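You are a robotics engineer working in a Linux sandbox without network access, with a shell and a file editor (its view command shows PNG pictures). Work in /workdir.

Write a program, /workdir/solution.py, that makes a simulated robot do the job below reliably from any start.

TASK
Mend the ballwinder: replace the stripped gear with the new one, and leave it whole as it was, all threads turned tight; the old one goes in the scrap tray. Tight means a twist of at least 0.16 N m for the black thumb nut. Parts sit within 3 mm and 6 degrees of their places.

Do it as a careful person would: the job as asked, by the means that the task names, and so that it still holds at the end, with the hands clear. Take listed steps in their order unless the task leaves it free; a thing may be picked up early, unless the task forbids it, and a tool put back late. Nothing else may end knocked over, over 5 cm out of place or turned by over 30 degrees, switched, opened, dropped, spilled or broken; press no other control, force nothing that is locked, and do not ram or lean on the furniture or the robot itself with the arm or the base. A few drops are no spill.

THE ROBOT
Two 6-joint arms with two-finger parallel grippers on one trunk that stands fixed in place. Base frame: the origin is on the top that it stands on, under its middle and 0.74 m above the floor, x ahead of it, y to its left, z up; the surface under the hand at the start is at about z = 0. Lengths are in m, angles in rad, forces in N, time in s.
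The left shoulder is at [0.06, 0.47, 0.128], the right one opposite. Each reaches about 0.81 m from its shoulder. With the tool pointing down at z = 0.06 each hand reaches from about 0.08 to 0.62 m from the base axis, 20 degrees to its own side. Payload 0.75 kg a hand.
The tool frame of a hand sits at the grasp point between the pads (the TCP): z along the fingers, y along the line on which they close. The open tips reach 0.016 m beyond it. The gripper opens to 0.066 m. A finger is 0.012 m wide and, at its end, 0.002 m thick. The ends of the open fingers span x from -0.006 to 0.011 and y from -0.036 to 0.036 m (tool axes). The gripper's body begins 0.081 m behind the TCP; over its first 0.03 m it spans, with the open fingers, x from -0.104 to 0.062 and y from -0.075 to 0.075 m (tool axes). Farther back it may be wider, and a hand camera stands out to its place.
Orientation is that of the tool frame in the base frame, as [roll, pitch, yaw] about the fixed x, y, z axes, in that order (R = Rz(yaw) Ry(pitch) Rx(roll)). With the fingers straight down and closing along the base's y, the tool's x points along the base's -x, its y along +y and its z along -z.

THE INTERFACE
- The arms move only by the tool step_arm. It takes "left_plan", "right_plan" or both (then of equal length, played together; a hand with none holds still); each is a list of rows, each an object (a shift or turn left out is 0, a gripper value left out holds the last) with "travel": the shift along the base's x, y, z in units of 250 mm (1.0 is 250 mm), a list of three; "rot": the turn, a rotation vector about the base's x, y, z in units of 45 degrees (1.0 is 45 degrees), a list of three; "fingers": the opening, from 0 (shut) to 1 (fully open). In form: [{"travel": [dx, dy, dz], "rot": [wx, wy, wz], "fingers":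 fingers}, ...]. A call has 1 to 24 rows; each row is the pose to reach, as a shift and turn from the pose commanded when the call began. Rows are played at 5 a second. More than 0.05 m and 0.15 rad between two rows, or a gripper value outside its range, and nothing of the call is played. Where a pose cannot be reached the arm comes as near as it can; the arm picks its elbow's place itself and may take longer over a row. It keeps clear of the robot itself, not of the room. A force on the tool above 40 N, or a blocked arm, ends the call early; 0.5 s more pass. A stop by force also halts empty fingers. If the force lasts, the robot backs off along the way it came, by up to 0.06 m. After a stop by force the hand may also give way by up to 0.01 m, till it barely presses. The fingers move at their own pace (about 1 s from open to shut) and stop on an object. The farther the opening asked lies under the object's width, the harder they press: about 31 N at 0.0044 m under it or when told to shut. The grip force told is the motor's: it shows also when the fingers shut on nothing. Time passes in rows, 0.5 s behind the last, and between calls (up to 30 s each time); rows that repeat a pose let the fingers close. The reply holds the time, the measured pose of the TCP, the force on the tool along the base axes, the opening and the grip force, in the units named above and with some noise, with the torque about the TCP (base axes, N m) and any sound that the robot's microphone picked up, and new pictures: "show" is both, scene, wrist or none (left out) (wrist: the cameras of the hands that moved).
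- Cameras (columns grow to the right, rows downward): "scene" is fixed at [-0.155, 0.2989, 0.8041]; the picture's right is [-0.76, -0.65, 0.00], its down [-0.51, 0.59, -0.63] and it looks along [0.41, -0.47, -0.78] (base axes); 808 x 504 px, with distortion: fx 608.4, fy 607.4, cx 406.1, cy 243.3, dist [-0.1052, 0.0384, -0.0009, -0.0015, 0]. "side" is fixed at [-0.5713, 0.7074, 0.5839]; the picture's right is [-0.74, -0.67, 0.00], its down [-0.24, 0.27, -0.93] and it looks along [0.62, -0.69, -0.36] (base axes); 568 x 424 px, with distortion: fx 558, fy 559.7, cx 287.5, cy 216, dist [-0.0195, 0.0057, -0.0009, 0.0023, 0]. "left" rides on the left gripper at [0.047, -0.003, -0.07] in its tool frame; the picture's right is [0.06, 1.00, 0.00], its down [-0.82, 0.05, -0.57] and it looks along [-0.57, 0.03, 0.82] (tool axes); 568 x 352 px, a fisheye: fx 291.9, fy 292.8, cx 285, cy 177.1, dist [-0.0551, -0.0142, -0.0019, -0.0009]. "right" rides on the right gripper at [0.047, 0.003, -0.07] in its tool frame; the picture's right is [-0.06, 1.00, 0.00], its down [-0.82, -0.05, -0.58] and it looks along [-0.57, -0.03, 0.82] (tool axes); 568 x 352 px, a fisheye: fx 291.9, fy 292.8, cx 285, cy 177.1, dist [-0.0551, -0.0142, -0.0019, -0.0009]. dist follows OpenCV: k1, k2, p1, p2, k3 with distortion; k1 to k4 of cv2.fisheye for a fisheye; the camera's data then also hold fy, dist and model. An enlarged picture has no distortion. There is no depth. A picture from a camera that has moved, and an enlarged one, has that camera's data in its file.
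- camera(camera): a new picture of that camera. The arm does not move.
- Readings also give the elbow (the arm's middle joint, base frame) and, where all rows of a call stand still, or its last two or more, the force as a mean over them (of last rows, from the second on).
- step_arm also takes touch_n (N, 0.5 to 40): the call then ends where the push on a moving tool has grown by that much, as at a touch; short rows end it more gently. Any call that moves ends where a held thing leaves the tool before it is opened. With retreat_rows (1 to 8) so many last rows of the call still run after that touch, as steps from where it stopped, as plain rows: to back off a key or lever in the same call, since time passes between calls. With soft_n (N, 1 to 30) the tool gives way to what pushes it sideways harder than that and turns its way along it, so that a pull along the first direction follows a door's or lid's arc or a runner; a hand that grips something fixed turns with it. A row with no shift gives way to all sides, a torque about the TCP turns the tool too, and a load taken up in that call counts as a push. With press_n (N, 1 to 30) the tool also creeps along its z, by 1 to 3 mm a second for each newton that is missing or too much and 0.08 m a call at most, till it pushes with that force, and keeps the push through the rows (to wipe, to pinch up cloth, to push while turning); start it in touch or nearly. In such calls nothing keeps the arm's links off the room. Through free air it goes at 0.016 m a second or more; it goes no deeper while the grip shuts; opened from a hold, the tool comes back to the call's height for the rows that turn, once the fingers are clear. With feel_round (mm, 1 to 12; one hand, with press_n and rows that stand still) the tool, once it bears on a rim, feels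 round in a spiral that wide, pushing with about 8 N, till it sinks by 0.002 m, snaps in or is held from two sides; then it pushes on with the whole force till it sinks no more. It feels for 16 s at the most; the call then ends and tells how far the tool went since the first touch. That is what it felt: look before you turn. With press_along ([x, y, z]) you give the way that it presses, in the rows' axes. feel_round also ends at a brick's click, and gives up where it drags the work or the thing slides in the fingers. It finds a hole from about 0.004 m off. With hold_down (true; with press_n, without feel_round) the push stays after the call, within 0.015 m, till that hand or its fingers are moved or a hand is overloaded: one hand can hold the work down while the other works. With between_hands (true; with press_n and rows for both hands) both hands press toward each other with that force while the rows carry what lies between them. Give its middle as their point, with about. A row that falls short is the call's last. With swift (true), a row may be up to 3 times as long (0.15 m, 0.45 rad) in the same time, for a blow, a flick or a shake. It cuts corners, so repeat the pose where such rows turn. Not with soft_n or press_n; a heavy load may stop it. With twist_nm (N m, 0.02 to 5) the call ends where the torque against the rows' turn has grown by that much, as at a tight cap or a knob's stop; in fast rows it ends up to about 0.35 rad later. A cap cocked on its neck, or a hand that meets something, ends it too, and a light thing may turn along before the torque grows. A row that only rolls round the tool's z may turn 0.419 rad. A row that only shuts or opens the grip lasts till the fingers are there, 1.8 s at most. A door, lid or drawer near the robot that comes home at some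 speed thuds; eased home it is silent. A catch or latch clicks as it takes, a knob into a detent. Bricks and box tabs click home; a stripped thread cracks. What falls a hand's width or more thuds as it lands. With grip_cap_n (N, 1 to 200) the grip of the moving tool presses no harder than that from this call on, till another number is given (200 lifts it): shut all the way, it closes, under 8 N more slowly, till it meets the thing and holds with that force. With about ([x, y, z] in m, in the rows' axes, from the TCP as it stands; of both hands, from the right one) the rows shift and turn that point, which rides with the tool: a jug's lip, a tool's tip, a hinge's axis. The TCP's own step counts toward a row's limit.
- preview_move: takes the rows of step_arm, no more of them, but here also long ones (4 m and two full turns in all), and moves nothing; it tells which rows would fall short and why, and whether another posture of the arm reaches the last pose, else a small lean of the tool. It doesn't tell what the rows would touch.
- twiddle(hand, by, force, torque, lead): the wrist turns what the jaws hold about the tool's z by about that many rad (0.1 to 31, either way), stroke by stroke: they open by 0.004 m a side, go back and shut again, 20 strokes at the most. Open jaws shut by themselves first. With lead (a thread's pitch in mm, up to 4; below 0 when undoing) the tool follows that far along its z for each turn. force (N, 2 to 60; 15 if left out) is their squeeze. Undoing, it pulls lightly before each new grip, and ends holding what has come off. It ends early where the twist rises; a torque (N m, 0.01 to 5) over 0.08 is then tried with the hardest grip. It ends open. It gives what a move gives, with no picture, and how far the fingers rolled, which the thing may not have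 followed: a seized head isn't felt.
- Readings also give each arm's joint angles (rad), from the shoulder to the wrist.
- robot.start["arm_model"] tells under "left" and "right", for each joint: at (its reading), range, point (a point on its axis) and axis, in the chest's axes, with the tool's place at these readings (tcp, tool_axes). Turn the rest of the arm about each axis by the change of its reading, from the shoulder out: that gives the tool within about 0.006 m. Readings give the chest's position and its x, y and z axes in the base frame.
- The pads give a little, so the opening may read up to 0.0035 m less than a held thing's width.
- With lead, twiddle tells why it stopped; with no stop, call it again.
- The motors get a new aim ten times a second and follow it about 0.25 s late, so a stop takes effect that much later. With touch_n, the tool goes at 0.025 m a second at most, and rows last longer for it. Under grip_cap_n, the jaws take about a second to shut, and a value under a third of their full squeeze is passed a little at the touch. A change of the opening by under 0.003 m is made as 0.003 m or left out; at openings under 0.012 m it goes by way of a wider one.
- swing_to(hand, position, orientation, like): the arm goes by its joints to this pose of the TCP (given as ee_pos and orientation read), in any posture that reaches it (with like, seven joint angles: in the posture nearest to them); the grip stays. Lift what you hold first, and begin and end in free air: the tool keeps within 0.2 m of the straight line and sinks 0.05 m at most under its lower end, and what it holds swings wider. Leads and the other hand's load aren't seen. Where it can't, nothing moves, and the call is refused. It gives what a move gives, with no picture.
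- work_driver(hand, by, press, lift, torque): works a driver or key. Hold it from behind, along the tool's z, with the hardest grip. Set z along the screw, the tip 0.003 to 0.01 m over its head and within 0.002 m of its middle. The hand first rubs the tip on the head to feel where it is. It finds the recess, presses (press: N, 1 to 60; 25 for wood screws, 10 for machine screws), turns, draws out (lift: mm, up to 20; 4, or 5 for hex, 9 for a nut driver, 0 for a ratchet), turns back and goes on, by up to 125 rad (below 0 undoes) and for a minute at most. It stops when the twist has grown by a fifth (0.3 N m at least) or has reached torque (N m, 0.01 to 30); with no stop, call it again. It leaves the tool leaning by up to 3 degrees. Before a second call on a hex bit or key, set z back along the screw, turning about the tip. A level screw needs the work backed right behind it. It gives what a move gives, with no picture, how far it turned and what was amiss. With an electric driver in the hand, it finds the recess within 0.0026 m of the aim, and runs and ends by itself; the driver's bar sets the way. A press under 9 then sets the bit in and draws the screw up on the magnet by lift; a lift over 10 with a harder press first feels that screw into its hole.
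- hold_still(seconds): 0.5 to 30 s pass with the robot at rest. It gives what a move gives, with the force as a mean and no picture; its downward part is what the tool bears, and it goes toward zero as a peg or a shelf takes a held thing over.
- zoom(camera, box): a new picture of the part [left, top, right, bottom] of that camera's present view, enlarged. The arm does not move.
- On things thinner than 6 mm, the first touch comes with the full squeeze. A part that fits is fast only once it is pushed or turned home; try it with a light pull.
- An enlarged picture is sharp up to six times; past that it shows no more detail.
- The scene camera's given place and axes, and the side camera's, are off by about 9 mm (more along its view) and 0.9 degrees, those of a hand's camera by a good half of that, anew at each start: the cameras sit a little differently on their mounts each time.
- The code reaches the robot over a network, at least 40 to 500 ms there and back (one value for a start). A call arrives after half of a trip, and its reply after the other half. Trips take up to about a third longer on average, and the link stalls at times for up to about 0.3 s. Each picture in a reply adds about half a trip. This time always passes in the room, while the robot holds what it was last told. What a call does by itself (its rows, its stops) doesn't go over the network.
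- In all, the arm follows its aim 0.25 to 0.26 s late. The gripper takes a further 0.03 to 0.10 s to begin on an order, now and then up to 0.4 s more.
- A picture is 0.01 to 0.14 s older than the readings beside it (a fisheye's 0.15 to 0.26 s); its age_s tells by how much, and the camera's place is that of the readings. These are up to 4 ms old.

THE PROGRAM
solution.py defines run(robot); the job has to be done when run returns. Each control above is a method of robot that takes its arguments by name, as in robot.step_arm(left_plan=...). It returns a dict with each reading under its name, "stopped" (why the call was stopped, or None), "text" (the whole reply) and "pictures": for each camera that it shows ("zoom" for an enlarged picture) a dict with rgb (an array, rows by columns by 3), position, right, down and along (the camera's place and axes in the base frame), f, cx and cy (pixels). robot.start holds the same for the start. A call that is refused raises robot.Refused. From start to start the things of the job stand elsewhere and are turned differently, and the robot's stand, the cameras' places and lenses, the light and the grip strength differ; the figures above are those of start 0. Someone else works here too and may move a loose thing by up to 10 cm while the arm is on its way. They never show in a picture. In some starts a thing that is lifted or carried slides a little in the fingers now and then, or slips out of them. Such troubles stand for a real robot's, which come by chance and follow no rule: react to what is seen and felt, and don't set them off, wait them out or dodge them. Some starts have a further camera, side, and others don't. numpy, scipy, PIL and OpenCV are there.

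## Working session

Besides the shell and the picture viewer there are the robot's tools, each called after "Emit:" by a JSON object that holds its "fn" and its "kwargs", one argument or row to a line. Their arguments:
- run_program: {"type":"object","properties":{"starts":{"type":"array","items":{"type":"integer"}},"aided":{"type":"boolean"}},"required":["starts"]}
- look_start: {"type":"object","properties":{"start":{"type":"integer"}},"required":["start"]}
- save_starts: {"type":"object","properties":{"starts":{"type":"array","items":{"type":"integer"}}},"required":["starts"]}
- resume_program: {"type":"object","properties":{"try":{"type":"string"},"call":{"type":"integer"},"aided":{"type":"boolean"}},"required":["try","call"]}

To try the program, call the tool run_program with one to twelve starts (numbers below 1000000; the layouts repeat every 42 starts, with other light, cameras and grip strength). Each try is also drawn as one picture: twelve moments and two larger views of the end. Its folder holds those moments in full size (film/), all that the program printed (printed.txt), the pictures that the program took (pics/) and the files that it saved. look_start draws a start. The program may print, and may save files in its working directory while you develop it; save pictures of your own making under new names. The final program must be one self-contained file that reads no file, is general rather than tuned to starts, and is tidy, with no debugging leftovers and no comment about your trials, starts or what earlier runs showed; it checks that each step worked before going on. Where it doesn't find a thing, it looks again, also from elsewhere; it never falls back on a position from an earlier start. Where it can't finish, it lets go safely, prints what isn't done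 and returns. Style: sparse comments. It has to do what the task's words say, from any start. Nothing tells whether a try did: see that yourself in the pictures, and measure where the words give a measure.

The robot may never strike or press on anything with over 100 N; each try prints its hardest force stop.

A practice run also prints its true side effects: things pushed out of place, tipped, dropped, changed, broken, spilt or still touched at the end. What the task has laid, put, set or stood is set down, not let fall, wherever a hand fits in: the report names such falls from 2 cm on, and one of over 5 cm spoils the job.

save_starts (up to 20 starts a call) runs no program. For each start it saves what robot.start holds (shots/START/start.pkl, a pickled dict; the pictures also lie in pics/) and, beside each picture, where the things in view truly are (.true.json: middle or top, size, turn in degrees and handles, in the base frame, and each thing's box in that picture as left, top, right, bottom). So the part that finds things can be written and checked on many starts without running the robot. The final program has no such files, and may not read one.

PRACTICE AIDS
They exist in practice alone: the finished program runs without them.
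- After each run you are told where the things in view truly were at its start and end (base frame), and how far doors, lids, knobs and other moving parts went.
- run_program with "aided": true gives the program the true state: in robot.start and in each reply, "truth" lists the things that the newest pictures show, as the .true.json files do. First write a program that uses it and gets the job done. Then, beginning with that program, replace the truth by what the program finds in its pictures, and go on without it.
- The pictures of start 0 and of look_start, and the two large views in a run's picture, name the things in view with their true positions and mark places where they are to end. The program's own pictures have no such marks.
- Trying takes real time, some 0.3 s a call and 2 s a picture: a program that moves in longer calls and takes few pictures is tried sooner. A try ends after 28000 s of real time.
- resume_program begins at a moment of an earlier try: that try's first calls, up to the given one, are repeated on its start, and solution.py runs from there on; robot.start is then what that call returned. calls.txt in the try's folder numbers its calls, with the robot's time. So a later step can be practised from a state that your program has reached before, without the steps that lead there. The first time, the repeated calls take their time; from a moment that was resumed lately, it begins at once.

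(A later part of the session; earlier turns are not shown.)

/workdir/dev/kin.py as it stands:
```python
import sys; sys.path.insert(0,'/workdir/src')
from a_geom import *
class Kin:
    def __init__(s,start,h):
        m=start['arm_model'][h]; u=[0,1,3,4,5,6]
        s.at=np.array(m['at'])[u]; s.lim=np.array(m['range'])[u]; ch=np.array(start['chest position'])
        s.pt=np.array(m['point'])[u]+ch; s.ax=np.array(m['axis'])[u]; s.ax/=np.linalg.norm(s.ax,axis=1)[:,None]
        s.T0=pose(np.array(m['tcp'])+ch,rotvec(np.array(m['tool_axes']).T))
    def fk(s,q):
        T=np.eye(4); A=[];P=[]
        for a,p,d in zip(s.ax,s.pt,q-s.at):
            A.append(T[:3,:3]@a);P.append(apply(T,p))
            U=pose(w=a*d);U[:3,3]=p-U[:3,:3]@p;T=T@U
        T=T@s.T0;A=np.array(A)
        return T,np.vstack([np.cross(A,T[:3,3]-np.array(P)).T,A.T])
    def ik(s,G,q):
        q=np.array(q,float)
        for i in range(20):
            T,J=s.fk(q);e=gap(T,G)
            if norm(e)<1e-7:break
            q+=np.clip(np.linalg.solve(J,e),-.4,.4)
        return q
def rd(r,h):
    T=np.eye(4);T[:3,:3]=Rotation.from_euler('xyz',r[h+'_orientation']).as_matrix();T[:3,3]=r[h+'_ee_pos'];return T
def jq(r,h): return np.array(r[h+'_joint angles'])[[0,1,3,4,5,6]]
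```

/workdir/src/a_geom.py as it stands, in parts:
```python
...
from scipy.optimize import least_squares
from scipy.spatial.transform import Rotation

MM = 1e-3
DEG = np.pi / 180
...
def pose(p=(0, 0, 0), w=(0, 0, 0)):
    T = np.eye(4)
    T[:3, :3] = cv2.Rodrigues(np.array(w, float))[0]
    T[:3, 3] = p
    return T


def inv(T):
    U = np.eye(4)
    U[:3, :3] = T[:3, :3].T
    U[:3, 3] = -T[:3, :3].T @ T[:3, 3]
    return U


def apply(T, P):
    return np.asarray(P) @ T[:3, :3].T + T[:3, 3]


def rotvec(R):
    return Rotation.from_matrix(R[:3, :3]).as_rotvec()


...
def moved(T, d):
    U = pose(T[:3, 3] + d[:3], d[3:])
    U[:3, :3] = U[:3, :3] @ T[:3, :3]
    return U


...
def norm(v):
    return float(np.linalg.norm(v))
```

View /workdir/dev/a.png

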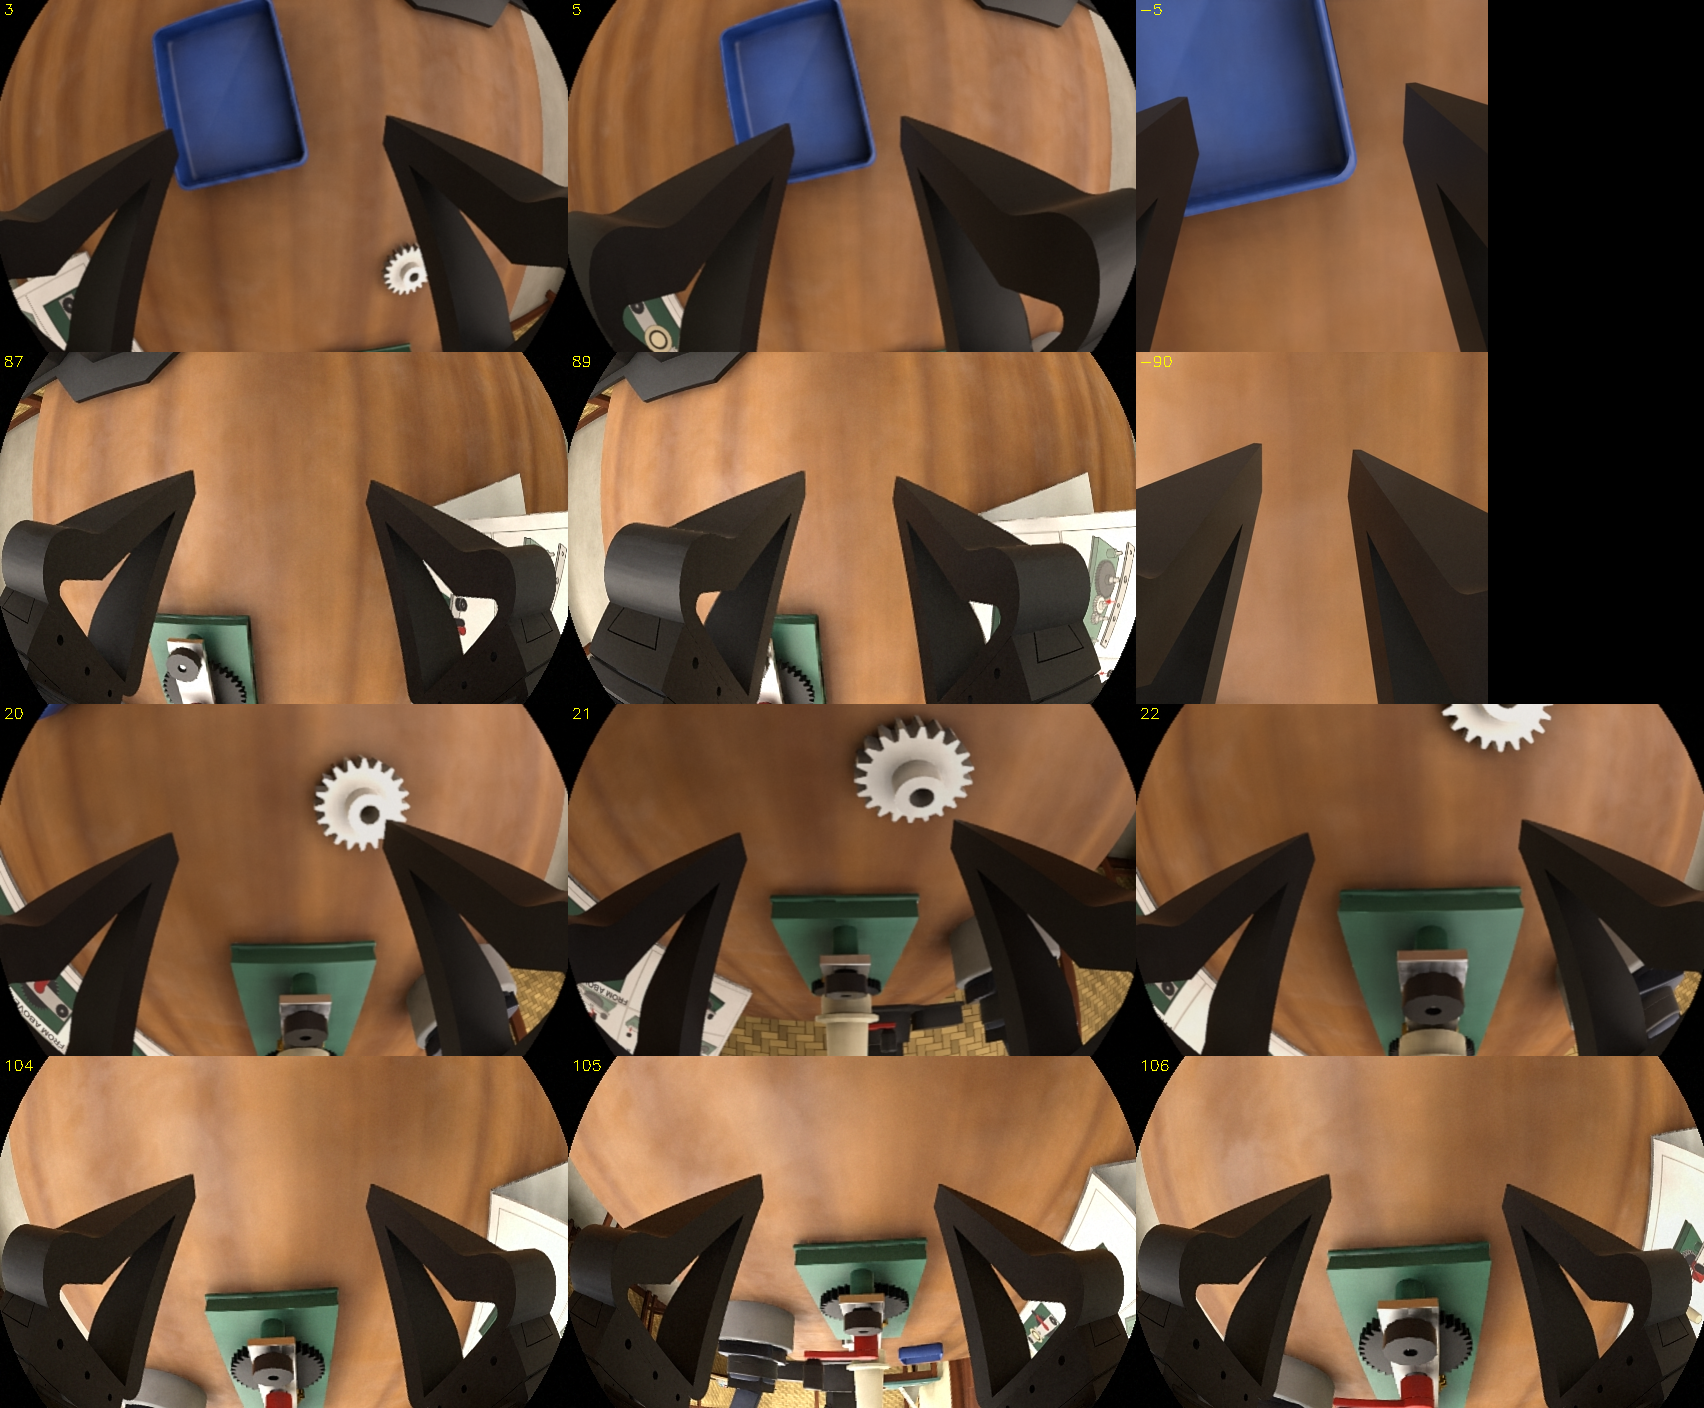

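```bash
cd /workdir; cat > dev/tips.py <<'E'
# triangulate finger silhouette lines from several openings
from kin import *; import pickle
np.set_printoptions(precision=2,suppress=True,linewidth=200)
for run in ('005_start0','005_start8'):
  st,log=pickle.load(open(f'/workdir/runs/{run}/log.pkl','rb'))
  for h,idx in (('right',range(3,9)),('left',range(87,93))):
    print([log[i]['r'][h+'_opening'] for i in idx])
    p=st['pictures'][h];C=np.eye(4);C[:3,:3]=np.c_[p['right'],p['down'],p['along']];C[:3,3]=p['position']
    M=inv(rd(st,h))@C;print(M[:3,3]*1e3,M[:3,:3].T.ravel(),p['f'],p['dist'])
st,log=pickle.load(open(f'/workdir/runs/005_start0/log.pkl','rb'))
ims=[log[i]['zooms'][0]['rgb'][60:400,:,::-1] for i in (5,6,7,89,90,91)]
g=lambda im:(255*(im/255.)**.6).astype(np.uint8)
cv2.imwrite('a.png',g(np.vstack([np.hstack(ims[:3]),np.hstack(ims[3:])])))
ims=[cv2.resize(cv2.imread(f'../shots/{i}/pics/000_{h}.png'),None,fx=.5,fy=.5,interpolation=cv2.INTER_AREA) for i in range(18,39) for h in ('left','right')]
cv2.imwrite('b.png',np.vstack([np.hstack(ims[k:k+6]) for k in range(0,42,6)]))
E
cd dev; python3 tips.py
```

```text
[0.066, 0.0499, 0.033, 0.0169, 0.0059, 0.0658]
[ 47.31   3.79 -69.43] [-0.06  1.   -0.   -0.82 -0.05 -0.58 -0.58 -0.03  0.82] 291.9 [-0.06 -0.01 -0.   -0.  ]
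[0.066, 0.0499, 0.033, 0.0169, 0.0059, 0.066]
[ 46.46  -3.09 -71.04] [ 0.06  1.    0.   -0.82  0.05 -0.58 -0.57  0.04  0.82] 291.9 [-0.06 -0.01 -0.   -0.  ]
[0.066, 0.0501, 0.033, 0.0171, 0.006, 0.066]
[ 47.12   3.54 -69.62] [-0.06  1.    0.   -0.82 -0.05 -0.57 -0.57 -0.03  0.82] 291.9 [-0.06 -0.01 -0.   -0.  ]
[0.066, 0.0501, 0.033, 0.0171, 0.006, 0.0657]
[ 46.19  -3.11 -71.29] [ 0.06  1.    0.   -0.82  0.05 -0.57 -0.57  0.03  0.82] 291.9 [-0.06 -0.01 -0.   -0.  ]
```

View /workdir/dev/a.png

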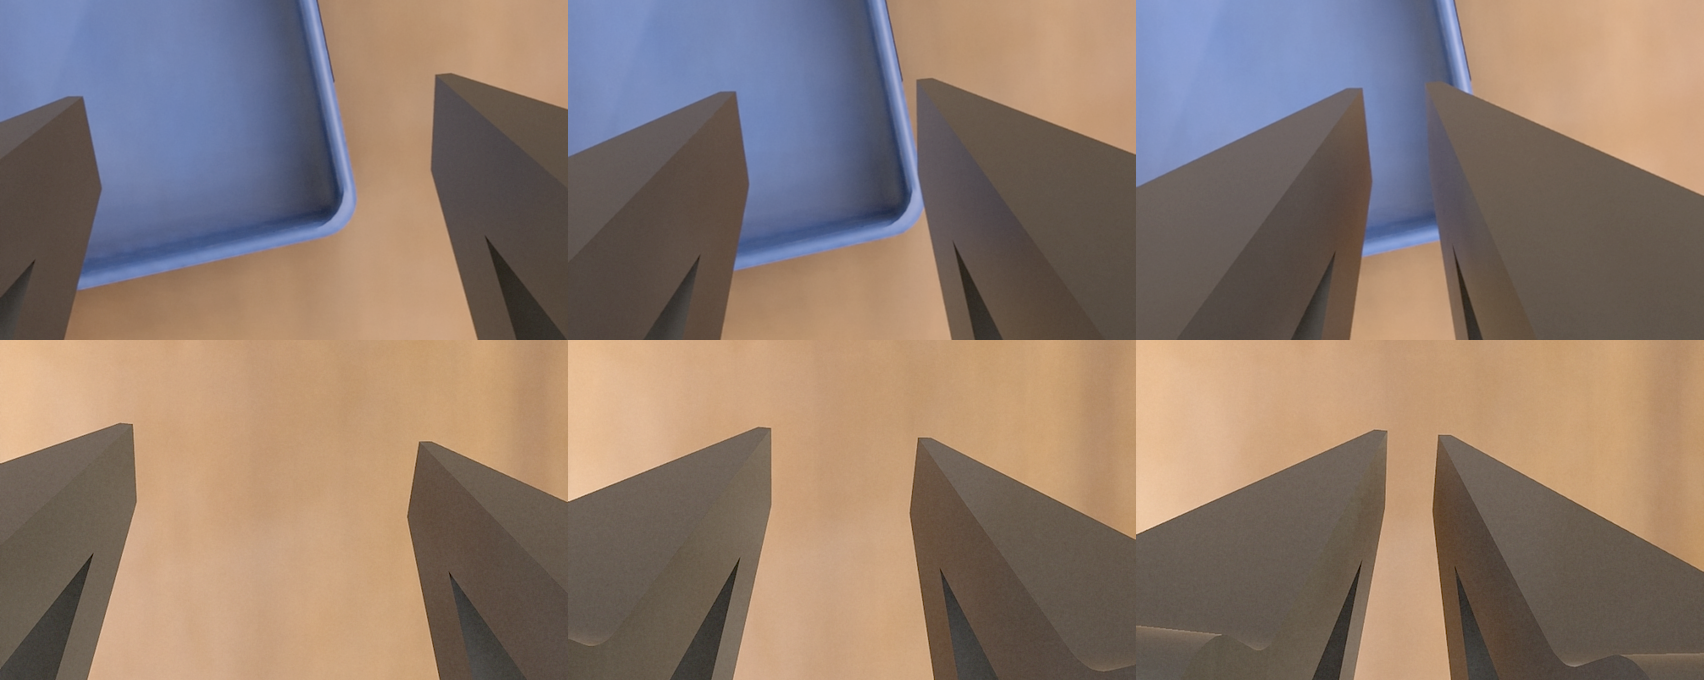

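View /workdir/dev/b.png

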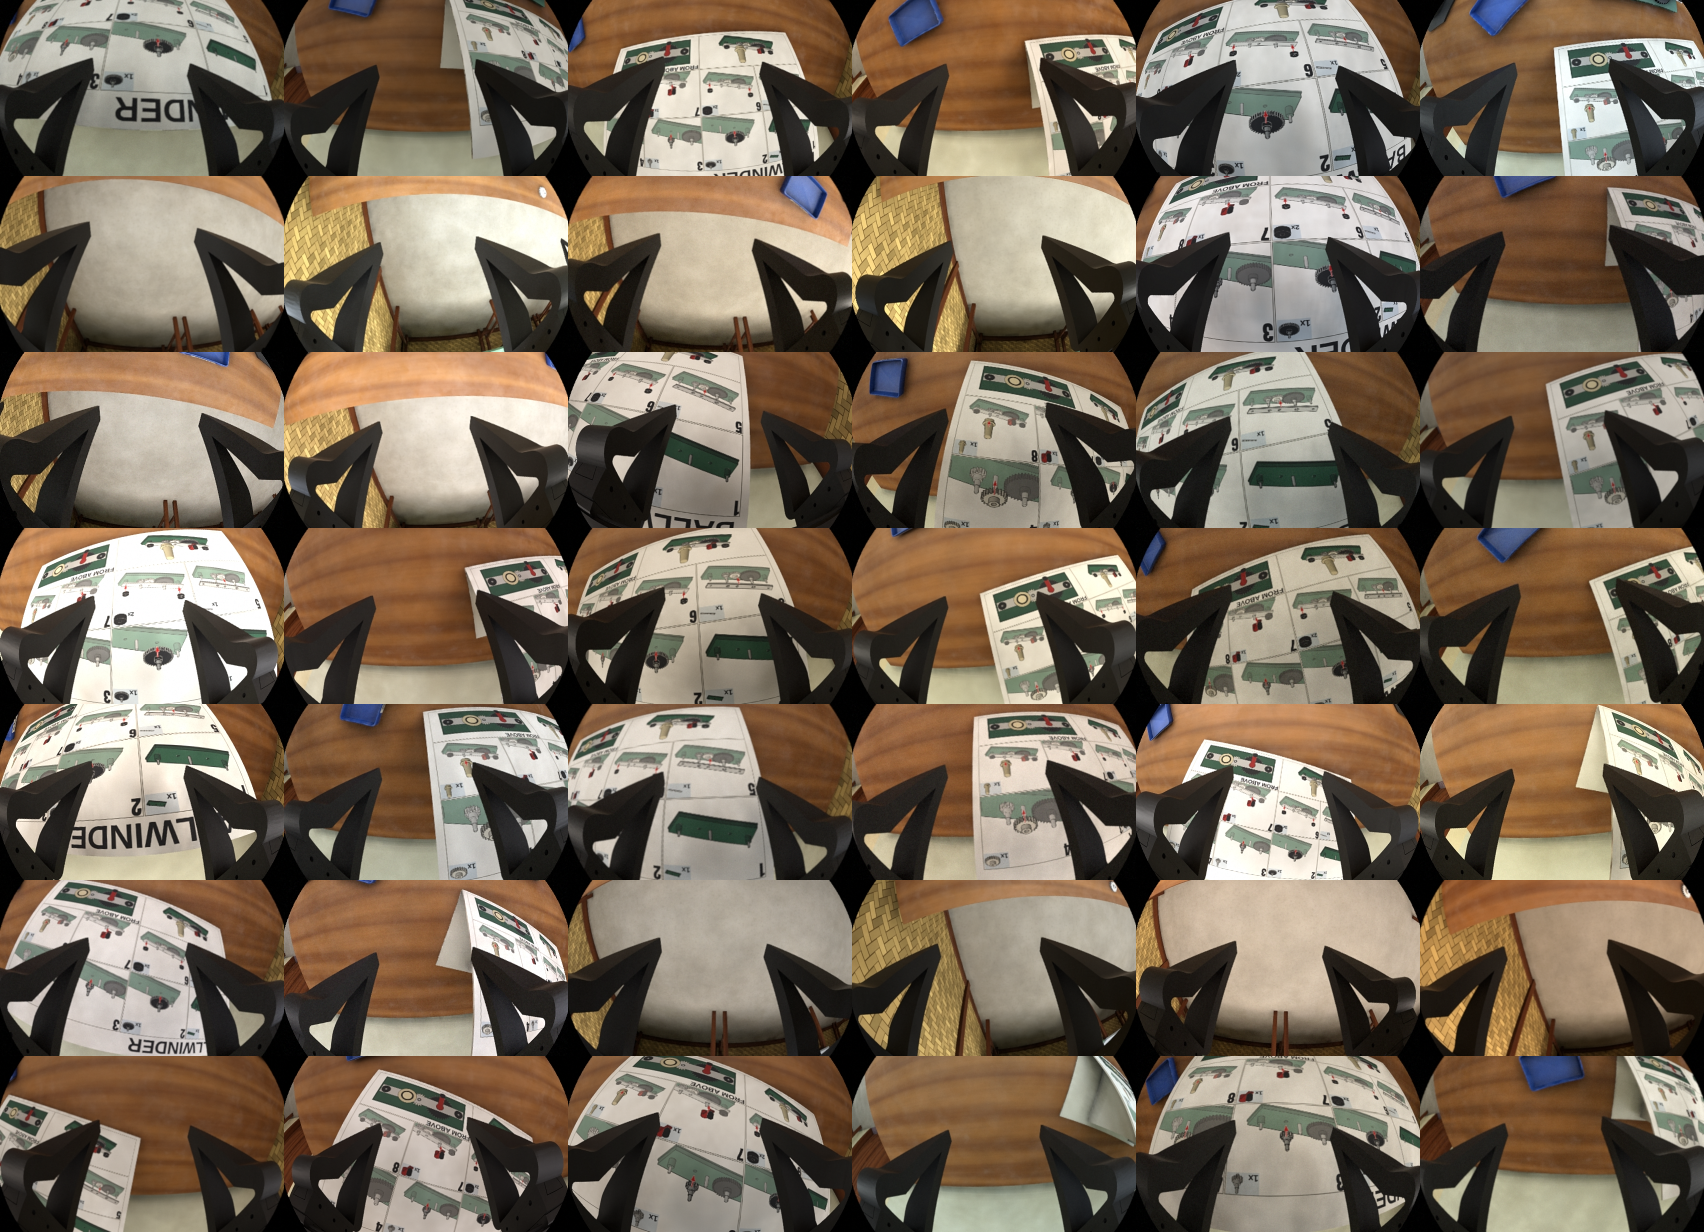

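```bash
cd /workdir; cat > src/b_view.py <<'E'
from a_geom import *  # BUILD


# ---------------------------------------------------------------- pictures

class View:
    """A picture with its lens; points are given in the camera's frame."""

    def __init__(self, picture):
        self.rgb = picture["rgb"].astype(np.float32)
        self.f = np.array([picture["f"], picture.get("fy") or picture["f"]])
        self.centre = np.array([picture["cx"], picture["cy"]])
        self.dist = picture.get("dist")
        self.fisheye = picture.get("model") == "fisheye"
        self.stated = pose(picture["position"],
                           rotvec(np.c_[picture["right"], picture["down"], picture["along"]]))
        lit = np.ones(self.rgb.shape[:2], np.uint8)
        if self.fisheye:
            v, u = np.indices(lit.shape)
            lit[np.hypot(u - self.centre[0], v - self.centre[1]) > 0.49 * lit.shape[1]] = 0
        lit = cv2.erode(lit, np.ones((5, 5), np.uint8), borderValue=0)
        self.maps = {"lit": lit.astype(np.float32)}

    def project(self, P):
        x, y, z = np.moveaxis(np.asarray(P, float), -1, 0)
        if self.fisheye:
            r = np.hypot(x, y) + 1e-12
            t = np.minimum(np.arctan2(r, z), 1.35)
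            scale = t * np.polyval([*self.dist[::-1], 1], t * t) / r
            x, y = x * scale, y * scale
        else:
            z = np.maximum(z, 0.3 * np.hypot(x, y) + 1e-6)
            x, y = x / z, y / z
            if self.dist is not None:
                k1, k2, p1, p2, k3 = self.dist
                r2 = np.minimum(x * x + y * y, 1.2)
                scale = np.polyval([k3, k2, k1, 1], r2)
                x, y = (x * scale + 2 * p1 * x * y + p2 * (r2 + 2 * x * x),
                        y * scale + 2 * p2 * x * y + p1 * (r2 + 2 * y * y))
        return np.stack([x, y], -1) * self.f + self.centre

    def map(self, name):
        if name not in self.maps:
            self.maps[name] = TONES[name](cv2.GaussianBlur(self.rgb, (0, 0), 0.7)).astype(np.float32)
        return self.maps[name]

    def sample(self, name, uv):
        return sample(self.map(name), uv)

    def shows(self, uv):
        return self.sample("lit", uv) > 0.99


def sample(image, uv):
    count = uv[..., 0].size
    grid = np.zeros((-(-count // 1000) * 1000 or 1000, 2), np.float32)
    grid[:count] = uv.reshape(-1, 2)
    out = cv2.remap(image, grid.reshape(-1, 1000, 2), None, cv2.INTER_LINEAR, borderMode=cv2.BORDER_REPLICATE)
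    return out.reshape(len(grid), -1)[:count].reshape(uv.shape[:-1] + image.shape[2:])


def ramp(x, zero, one):
    return np.clip((x - zero) / (one - zero), 0, 1)


def ratio(rgb, i, j):
    return np.log((rgb[..., i] + 8) / (rgb[..., j] + 8))


TONES = {
    "tone": lambda c: np.sqrt(c + 4),
    "dark": lambda c: -np.log(c.max(-1) + 15),
    "green": lambda c: ramp(ratio(c, 1, 0), 0.0, 0.3) * ramp(ratio(c, 1, 2), -0.25, -0.1),
}


# ---------------------------------------------------------------- shapes

class Shape:
    """Convex solids and their edges; sizes are given in mm."""

    def __init__(self, step=1.5):
        self.step = step
        self.points, self.tangents = np.zeros((0, 3)), np.zeros((0, 3))
        self.solids, self.drums = [], []

    def add(self, P, tangent):
        self.points = np.r_[self.points, P * MM]
        self.tangents = np.r_[self.tangents, np.broadcast_to(tangent, P.shape)]
        return self

    def spread(self, length):
        n = max(int(length / self.step + 0.37), 2)
        return (np.arange(n)[:, None] + 0.5) / n

    def line(self, *corners):
        for a, b in zip(np.array(corners[:-1], float), np.array(corners[1:], float)):
            self.add(a + (b - a) * self.spread(norm(b - a)), (b - a) / norm(b - a))
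        return self

    def ring(self, z, r, x=0, y=0):
        t = 2 * np.pi * self.spread(max(2 * np.pi * r, 24 * self.step))
        return self.add(np.c_[x + r * np.cos(t), y + r * np.sin(t), z + 0 * t],
                        np.c_[-np.sin(t), np.cos(t), 0 * t])

    def solid(self, corners):
        corners = np.array(corners, float) * MM
        planes = np.unique(ConvexHull(corners).equations.round(6), axis=0)
        self.solids.append((corners, planes))
        return self

    def box(self, x0, x1, y0, y1, z0, z1):
        loop = [(x0, y0), (x1, y0), (x1, y1), (x0, y1), (x0, y0)]
        for z in (z0, z1):
            self.line(*[(*c, z) for c in loop])
        for c in loop[:4]:
            self.line((*c, z0), (*c, z1))
        return self.solid([(*c, z) for c in loop[:4] for z in (z0, z1)])

    def drum(self, z0, z1, r0, r1=None, x=0, y=0, rims=(0, 1)):
        ends = (z0, r0), (z1, r1 or r0)
        for i in rims:
            self.ring(*ends[i], x, y)
        t = self.spread(z1 - z0)
        self.drums.append((np.array([x, y]) * MM, (ends[0] + np.subtract(*ends[::-1]) * t) * MM,
                           (ends[1][1] - r0) / (z1 - z0)))
        turn = np.arange(20) * np.pi / 10
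        return self.solid([(x + r * np.cos(a), y + r * np.sin(a), z) for z, r in ends for a in turn])

    def edges(self, eye):
        """Edge points and their directions, with the drums' outlines as seen from eye."""
        points, tangents = [self.points], [self.tangents]
        for centre, zr, slope in self.drums:
            d = eye[:2] - centre
            cosine = (zr[0, 1] + slope * (eye[2] - zr[0, 0])) / (norm(d) + 1e-9)
            if abs(cosine) < 0.95:
                for a in np.arctan2(d[1], d[0]) + np.array([-1, 1]) * np.arccos(cosine):
                    u = np.array([np.cos(a), np.sin(a)])
                    points.append(np.c_[centre + zr[:, 1:] * u, zr[:, 0]])
                    tangents.append(np.tile([*slope * u, 1], (len(zr), 1)))
        return np.vstack(points), np.vstack(tangents)

    def hides(self, eye, P, grow):
        hidden = np.zeros(len(P), bool)
        for _, planes in self.solids:
            start = planes[:, :3] @ eye + planes[:, 3] - grow
            rate = (P - eye) @ planes[:, :3].T + 1e-15
            t = -start / rate
            enter = np.where(rate < 0, t, 0).max(1, initial=0)
            hidden |= enter < np.where(rate > 0, t, 1).min(1, initial=1)
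        return hidden


def visible_edges(shape, T, screens):
    """The edges of a shape at T (camera frame) that neither it nor the screens hide."""
    eye = inv(T)[:3, 3]
    P, D = shape.edges(eye)
    seen = ~shape.hides(eye, P, -0.15 * MM)
    P, D = P[seen], D[seen]
    for screen, S, grow in screens:
        S = inv(S)
        seen = ~screen.hides(S[:3, 3], apply(S @ T, P), grow)
        P, D = P[seen], D[seen]
    return P, D


def edge_pixels(view, T, P, D):
    uv = view.project(apply(T, P))
    along = view.project(apply(T, P + 0.2 * MM * D)) - uv
    along /= np.linalg.norm(along, axis=-1, keepdims=True) + 1e-12
    return uv, along[..., ::-1] * (1, -1)


def find_edges(view, tone, uv, normal, reach, least):
    """Offset along each normal to the best edge within reach, and its weight."""
    steps = np.arange(-reach - 1.5, reach + 1.6, 0.5)
    across = uv[:, None] + steps[:, None] * normal[:, None]
    side = normal[:, None, ::-1] * (1, -1)
    profile = sum(view.sample(tone, across + k * side) for k in (-1, 0, 1)) / 3
    slope = (profile[:, 4:] - profile[:, :-4]).reshape(len(uv), len(steps) - 4, -1)
    g = np.linalg.norm(slope, axis=-1) * view.shows(across[:, 2:-2])
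    before, here, after = g[:, :-2], g[:, 1:-1], g[:, 2:]
    offsets = steps[3:-3]
    peaks = np.where((here >= before) & (here > after) & (here > least), here, 0)
    best = (np.sqrt(peaks) * np.exp(-(offsets / reach) ** 2)).argmax(1)
    a, b, c, peak = (m[np.arange(len(uv)), best] for m in (before, here, after, peaks))
    fine = np.clip(0.25 * (a - c) / np.minimum(a - 2 * b + c, -1e-6), -0.25, 0.25)
    return offsets[best] + fine, np.clip(peak / (4 * least), 0, 1)


def fit(views, layout, x, sigma, screens=(), reaches=(6, 4, 3, 2, 2), tone="tone", least=0.35, centre=None):
    """Fit x so that the shapes of layout(x) lie on the pictures' edges.

    Gives x, its covariance, and for each shape the counts of matched and of visible edge points.
    """
    x = np.array(x, float)
    centre = x.copy() if centre is None else centre
    prior = np.linalg.inv(sigma) if np.ndim(sigma) == 2 else np.diag(np.array(sigma, float) ** -2)
    for reach in reaches:
        items = layout(x)
        nudged = [layout(x + d) for d in np.eye(len(x)) * 1e-5]
        rows = [np.zeros((0, len(x) + 3))]
        for i, (shape, T) in enumerate(items):
            others = [(s, S, 0.0) for s, S in items[:i] + items[i + 1:]]
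            all_P, all_D = visible_edges(shape, T, [*screens, *others])
            for view in views:
                uv, normal = edge_pixels(view, T, all_P, all_D)
                seen = view.shows(uv)
                if seen.any():
                    P, uv, normal = all_P[seen], uv[seen], normal[seen]
                    J = [((view.project(apply(n[i][1], P)) - uv) * normal).sum(1) * 1e5 for n in nudged]
                    offset, weight = find_edges(view, tone, uv, normal, reach, least)
                    rows.append(np.c_[np.transpose(J), offset, weight, np.full(len(P), i)])
        rows = np.vstack(rows)
        J, (offset, weight, owner) = rows[:, :-3], rows[:, -3:].T
        step = np.zeros(len(x))
        for scale in np.geomspace(reach, max(reach / 5, 0.5), 6):
            w = 0.25 * weight / (1 + ((offset - J @ step) / scale) ** 2) ** 2
            H = J.T @ (J * w[:, None]) + prior
            step = np.linalg.solve(H, J.T @ (w * offset) + prior @ (centre - x))
        x += step
    matched = (weight > 0) & (abs(offset - J @ step) < 1.0)
    return x, np.linalg.inv(H), [(matched[owner == i].sum(), (owner == i).sum()) for i in range(len(items))]
E
sed -i 's/^from scipy.spatial.transform import Rotation/from scipy.spatial import ConvexHull\nfrom scipy.spatial.transform import Rotation/' src/a_geom.py
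cat > dev/draw.py <<'E'
import sys; sys.path.insert(0,'/workdir/src')
from b_view import *
def draw(view,items,screens=(),s=2,col=(0,255,255),im=None,text=None):
    if im is None: im=cv2.resize((255*(view.rgb[:,:,::-1]/255)**.8).astype(np.uint8),None,fx=s,fy=s,interpolation=cv2.INTER_CUBIC)
    for i,(sh,T) in enumerate(items):
        P,D=visible_edges(sh,T,[*screens,*[(a,b,0) for a,b in items[:i]+items[i+1:]]])
        for u in view.project(apply(T,P)):
            cv2.circle(im,tuple(int(v) for v in np.round(((u+.5)*s-.5))),1 if s>2 else 0,col,-1)
    if text: cv2.putText(im,text,(3,14),0,.5,(0,255,255),1)
    return im
def mont(ims,cols,out):
    H=max(i.shape[0] for i in ims);W=max(i.shape[1] for i in ims);M=np.zeros((-(-len(ims)//cols)*H,cols*W,3),np.uint8)
    for k,im in enumerate(ims): M[k//cols*H:k//cols*H+im.shape[0],k%cols*W:k%cols*W+im.shape[1]]=im
    cv2.imwrite(out,M)
def bundle(obs,build,d,dsig,reaches=(4,3,2,2,2),tone='tone',least=.35):
    """obs: list of dict(views,x,sigma,layout(x,shapes),screens); build(d,o)->shapes. Schur fit of dims d."""
    d=np.array(d,float);d0=d.copy()
    for reach in reaches:
        S=np.diag(np.array(dsig,float)**-2.*np.ones(len(d)));b=S@(d0-d);keep=[];cache={};res=[]
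        for o in obs:
            k=o.get('key')
            if k not in cache: cache[k]=[build(d+e,k) for e in np.r_[np.zeros((1,len(d))),np.eye(len(d))*1e-4]]
            shs=cache[k];x=o['x'];items=o['layout'](x,shs[0]);rows=[]
            for i,(sh,T) in enumerate(items):
                eye=inv(T)[:3,3];PA,DA=sh.edges(eye);seen=~sh.hides(eye,PA,-.15*MM)
                for sc,Q,g in [*o.get('screens',[]),*[(a,c,0) for a,c in items[:i]+items[i+1:]]]:
                    Q=inv(Q);seen&=~sc.hides(Q[:3,3],apply(Q@T,PA),g)
                for v in o['views']:
                    uv,n=edge_pixels(v,T,PA,DA);m=seen&v.shows(uv)
                    if not m.any(): continue
                    uv,n=uv[m],n[m]
                    J=[((v.project(apply(o['layout'](x+e,shs[0])[i][1],PA[m]))-uv)*n).sum(1)*1e5 for e in np.eye(len(x))*1e-5]
                    for s2 in shs[1:]:
                        a,T2=o['layout'](x,s2)[i];P2=a.edges(eye)[0]
                        J.append(((v.project(apply(T2,P2[m]))-uv)*n).sum(1)*1e4 if len(P2)==len(PA) else np.zeros(m.sum()))
                    rows.append(np.c_[np.transpose(J),np.transpose(find_edges(v,tone,uv,n,reach,least))])
            R=np.vstack(rows);Jx,Jd,off,w=R[:,:len(x)],R[:,len(x):-2],R[:,-2],R[:,-1];res.append(off[w>0])
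            w=.25*w/(1+(off/max(reach/2,1))**2)**2;pr=np.diag(np.array(o['sigma'])**-2.)
            A=Jx.T@(Jx*w[:,None])+pr;B=Jx.T@(Jd*w[:,None]);g=Jx.T@(w*off)+pr@(o.get('centre',x)-x);Ai=np.linalg.inv(A)
            S+=Jd.T@(Jd*w[:,None])-B.T@Ai@B;b+=Jd.T@(w*off)-B.T@Ai@g;keep.append((Ai,B,g))
        dd=np.linalg.solve(S,b);d+=dd
        for o,(Ai,B,g) in zip(obs,keep): o['x']=o['x']+Ai@(g-B@dd)
    print('median res',np.median(abs(np.concatenate(res))))
    return d,np.sqrt(np.diag(np.linalg.inv(S)))
E
cat > dev/fing.py <<'E'
from kin import *; from draw import *; import pickle
np.set_printoptions(precision=2,suppress=True,linewidth=200)
def build(d,op):
    xc,yc,zc,xd,yd,zd,t,ax,ay,ex,ey=d;s=Shape(1.0)
    for k in (1,-1):
        o=op/2
        s.line((xc+ax,k*(o+yc+t+ay),zc-30),(xc,k*(o+yc+t),zc),(xc,k*(o+yc),zc),(xd,k*(o+yd),zd),(xd+ex,k*(o+yd+ey),zd-60))
    return s
d=[6,0,16,-6,0,16,1.8,3,13,-6,0]
sh=build(d,66);obs=[]
g=np.arange(-16,17,2)*MM;G=np.stack(np.meshgrid(g,g,g),-1).reshape(-1,3)
def calib(v,M):
    P,D=sh.points[::3],sh.tangents[::3];uv,n=edge_pixels(v,inv(M),P,D);n=n*np.sign(P[:,1:2])
    U=v.project(apply(inv(M),P[None]-G[:,None]))
    sc=np.clip(v.sample('dark',U+5*n)-v.sample('dark',U-5*n),-.7,.7).mean(1)
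    return G[sc.argmax()],sc.max(),sc.min()
for i in range(60):
    st=pickle.load(open(f'../shots/{i}/start.pkl','rb'))
    for h in ('left','right'):
        v=View(st['pictures'][h]);M=inv(rd(st,h))@v.stated
        o,a,b=calib(v,M);sig=[5*MM]*3+[.5*DEG]*3
        x,C,q=fit([v],lambda x:[(sh,inv(moved(M,x)))],np.r_[o,0,0,0],sig,reaches=(8,6,4),centre=np.zeros(6))
        obs.append(dict(views=[v],x=x,sigma=sig,centre=np.zeros(6),key=66,layout=lambda x,s,M=M:[(s,inv(moved(M,x)))],M=M,h=h))
        if i<3: print(o,a,b,q)
d,e=bundle(obs,build,d,[5,.3,.1,5,.5,.5,1,5,5,5,5],(8,6,6,4,4,3,3,2,2,2,2));print(d,e)
X=np.array([o['x'] for o in obs])/([MM]*3+[DEG]*3);print(X.mean(0),X.std(0),abs(X).max(0))
for h in ('left','right'):
    Ms=np.array([np.r_[o['M'][:3,3]*1e3,rotvec(o['M'])/DEG] for o in obs if o['h']==h]);print(Ms.mean(0),Ms.std(0))
sh=build(d,66)
mont([draw(o['views'][0],o['layout'](o['x'],sh),s=1.5) for o in [obs[k] for k in (0,1,50,45)]],2,'a.png')
E
cd dev; time python3 fing.py
```

```text
[ 0.    0.   -0.01] 0.6364926 -0.15039986 [(np.int64(100), np.int64(214))]
[-0.01  0.    0.01] 0.5652786 -0.14213257 [(np.int64(61), np.int64(214))]
[-0.    0.   -0.01] 0.6202782 -0.13232568 [(np.int64(102), np.int64(214))]
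[-0.01  0.    0.  ] 0.60505813 -0.1435973 [(np.int64(93), np.int64(214))]
[-0.01  0.    0.  ] 0.5800735 -0.21635924 [(np.int64(73), np.int64(214))]
[-0.01  0.   -0.  ] 0.6483995 -0.14726114 [(np.int64(72), np.int64(214))]
median res 0.09429924562573433
[  8.85   0.11  15.98  -0.81  -0.05  15.63   1.48   6.24  12.18 -20.08   5.09] [0.49 0.15 0.1  0.53 0.19 0.34 0.14 0.16 0.55 0.56 0.29]
[-0.07  0.06  0.73 -0.09  0.   -0.03] [4.4  3.02 5.8  0.29 0.24 0.27] [10.19  8.74 17.51  0.89  0.54  0.67]
[ 46.2   -3.11 -71.02 -28.06 -26.44  83.61] [0.4  0.17 0.38 0.07 0.07 0.06]
[ 47.22   3.7  -69.75 -26.86 -28.52  90.2 ] [0.5  0.14 0.63 0.08 0.07 0.06]
real	0m12.196s
user	0m10.561s
sys	0m1.891s
```

View /workdir/dev/a.png

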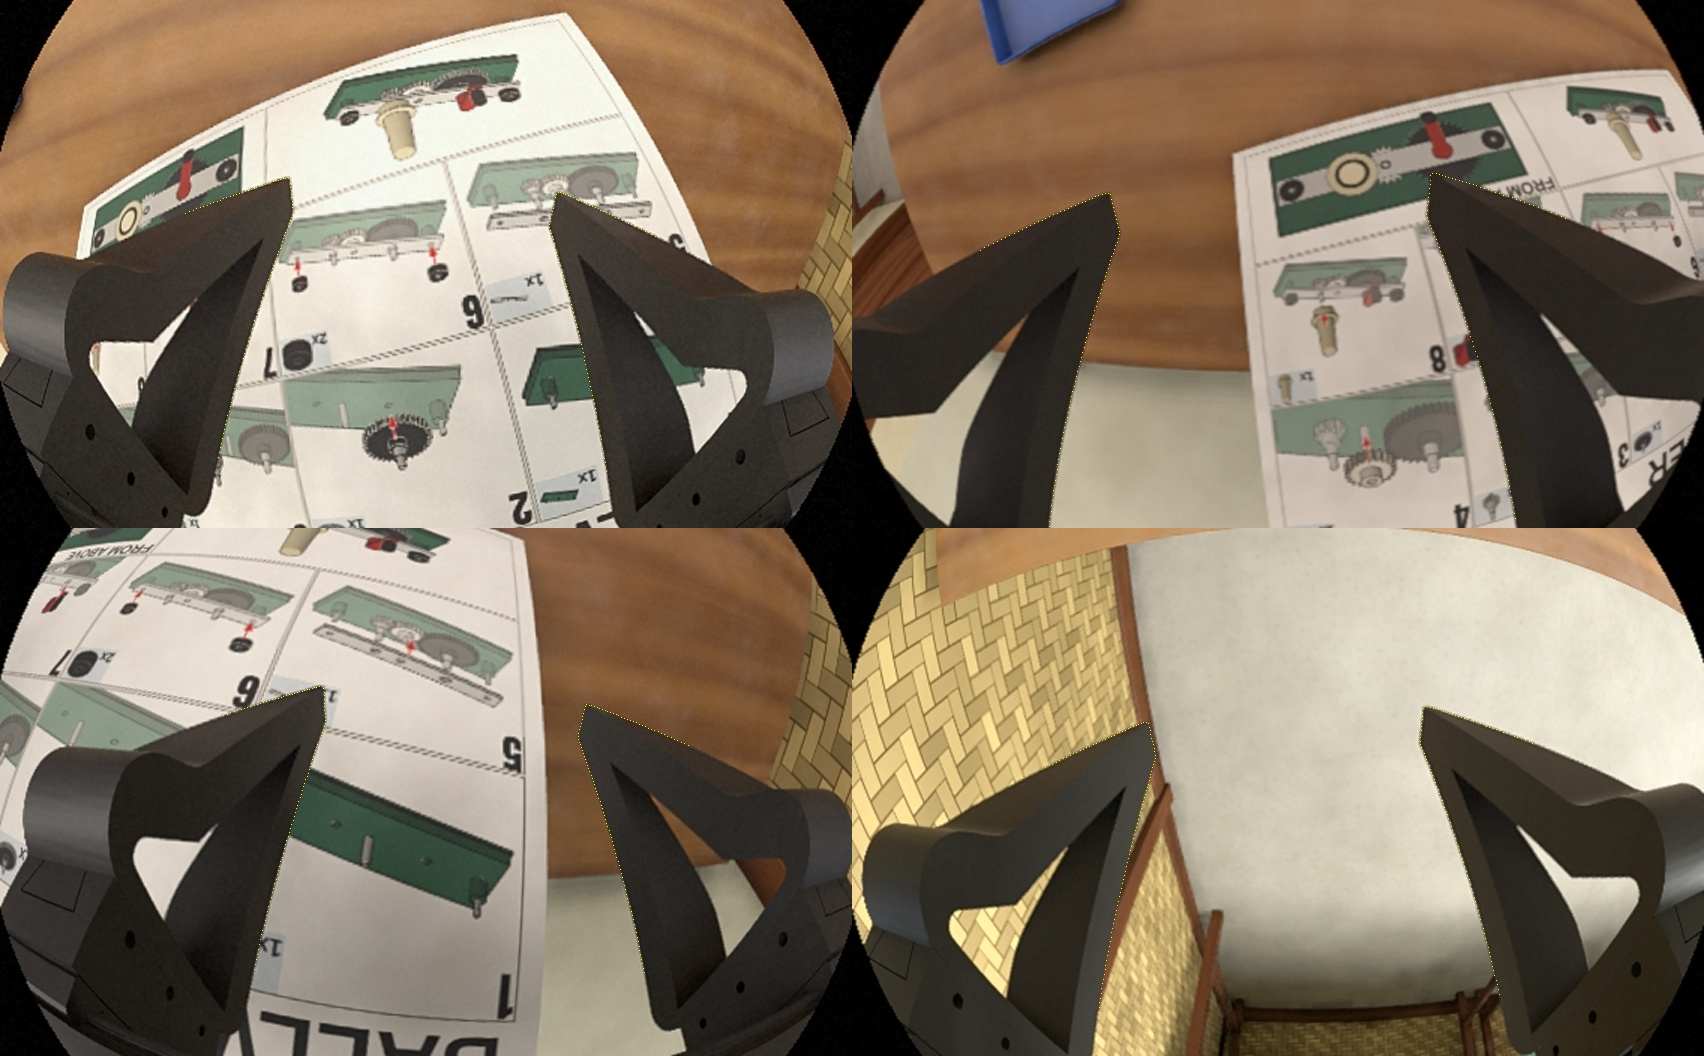

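```bash
cd /workdir; cat >> dev/fing.py <<'E'
# add multi-opening data: one obs per camera, layout has all the openings as separate views
extra=[]
import draw as DR
for run in ('005_start0','005_start8'):
  st,log=pickle.load(open(f'/workdir/runs/{run}/log.pkl','rb'))
  for h,idx in (('right',range(3,9)),('left',range(87,93))):
    x0=[o for o in obs[2*int(run[9:]):][:2] if o['h']==h][0];M=x0['M']
    print(run,h,'start',x0['x']/([MM]*3+[DEG]*3))
    print('M spread',np.std([gap(M,inv(rd(l['r'],h))@View(l['pic']).stated)*1e3 for l in log if 'pic' in l and l['h']==h],0))
    for i in idx:
        op=log[i]['r'][h+'_opening']*1e3
        for p in [log[i]['pic']]+log[i].get('zooms',[]):
            v=View(p);s=build(d,op)
            x,C,q=fit([v],lambda x:[(s,inv(moved(M,x)))],x0['x'],sig,reaches=(8,6,4,2,2),centre=np.zeros(6))
            print(op,v.fisheye,x/([MM]*3+[DEG]*3),np.array(q))
E
cd dev; python3 fing.py | tail -n +12
```

```text
005_start0 right start [-4.39  1.05  7.09  0.1   0.11  0.19]
M spread [0.21 0.19 0.19 0.6  0.74 0.86]
66.0 True [-4.3   0.98  7.09  0.06  0.04  0.17] [[215 215]]
49.9 True [-4.72  0.95  7.28  0.03  0.28  0.18] [[211 211]]
33.0 True [-4.78  0.74  7.44 -0.11  0.27  0.14] [[195 207]]
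33.0 False [-4.34  0.71  6.48 -0.1   0.26  0.23] [[103 118]]
16.9 True [-4.88  0.22  7.92 -0.42  0.17  0.05] [[164 204]]
16.9 False [-4.17  0.15  6.38 -0.45  0.15  0.1 ] [[114 144]]
5.8999999999999995 True [-2.76  0.25  3.18 -0.63  0.02  0.26] [[145 211]]
5.8999999999999995 False [-3.64  0.22  4.91 -0.47  0.19  0.16] [[113 157]]
65.8 True [-4.31  0.98  7.06  0.06  0.05  0.17] [[215 215]]
005_start0 left start [ 5.54  1.07 -8.77 -0.17 -0.09 -0.1 ]
M spread [0.2  0.18 0.16 0.57 0.84 0.87]
66.0 True [ 5.57  1.14 -8.93 -0.17 -0.1  -0.05] [[216 216]]
49.9 True [ 5.07  1.13 -8.52 -0.17  0.09 -0.06] [[216 216]]
33.0 True [ 4.78  1.09 -7.79 -0.19  0.1  -0.09] [[213 216]]
33.0 False [ 5.41  1.38 -9.39  0.14  0.12 -0.09] [[127 153]]
16.9 True [ 2.91  1.34 -3.23 -0.02  0.11 -0.13] [[180 216]]
16.9 False [ 4.71  1.59 -7.4   0.35  0.04 -0.15] [[129 173]]
5.8999999999999995 True [ 0.85  1.32  1.16 -0.24  0.09  0.07] [[160 216]]
5.8999999999999995 False [ 1.89  1.65 -1.04  0.21  0.09 -0.06] [[106 167]]
66.0 True [ 5.59  1.15 -8.91 -0.17 -0.11 -0.05] [[216 216]]
005_start8 right start [-2.59 -2.41  1.02 -0.51 -0.22  0.18]
M spread [0.32 0.16 0.28 0.77 0.96 1.38]
66.0 True [-2.68 -2.16  0.95 -0.48 -0.16  0.28] [[213 216]]
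50.1 True [-2.87 -2.15  0.92 -0.46 -0.03  0.32] [[211 216]]
33.0 True [-3.35 -1.99  1.94 -0.32  0.02  0.37] [[200 216]]
33.0 False [-2.85 -1.76  0.42 -0.18  0.08  0.53] [[111 132]]
17.1 True [-4.15 -1.95  3.68 -0.12  0.1   0.28] [[172 213]]
17.1 False [-2.51 -2.2  -0.43 -0.48  0.08  0.54] [[112 159]]
6.0 True [-3.04 -1.71  0.33 -0.02  0.07  0.05] [[136 216]]
6.0 False [-1.92 -2.63 -2.05 -0.7   0.09  0.41] [[114 169]]
66.0 True [-2.69 -2.18  0.94 -0.48 -0.15  0.27] [[212 216]]
005_start8 left start [-4.09  1.86  5.68 -0.25 -0.32 -0.11]
M spread [0.21 0.29 0.29 0.84 0.93 1.31]
66.0 True [-4.23  1.87  5.49 -0.23 -0.2  -0.1 ] [[213 216]]
50.1 True [-4.51  1.85  5.4  -0.26  0.03 -0.12] [[214 216]]
33.0 True [-5.05  2.03  6.09 -0.15  0.21 -0.09] [[213 214]]
33.0 False [-4.74  1.68  4.86 -0.24  0.29 -0.2 ] [[124 127]]
17.1 True [-4.8   2.5   5.87  0.19  0.08 -0.08] [[174 212]]
17.1 False [-4.12  2.54  3.7   0.25  0.19 -0.  ] [[131 156]]
6.0 True [-3.75  2.83  2.86  0.35  0.12 -0.13] [[160 216]]
6.0 False [-3.28  2.59  1.93  0.31  0.08 -0.05] [[126 169]]
65.69999999999999 True [-4.17  1.87  5.3  -0.24 -0.19 -0.09] [[213 216]]
```

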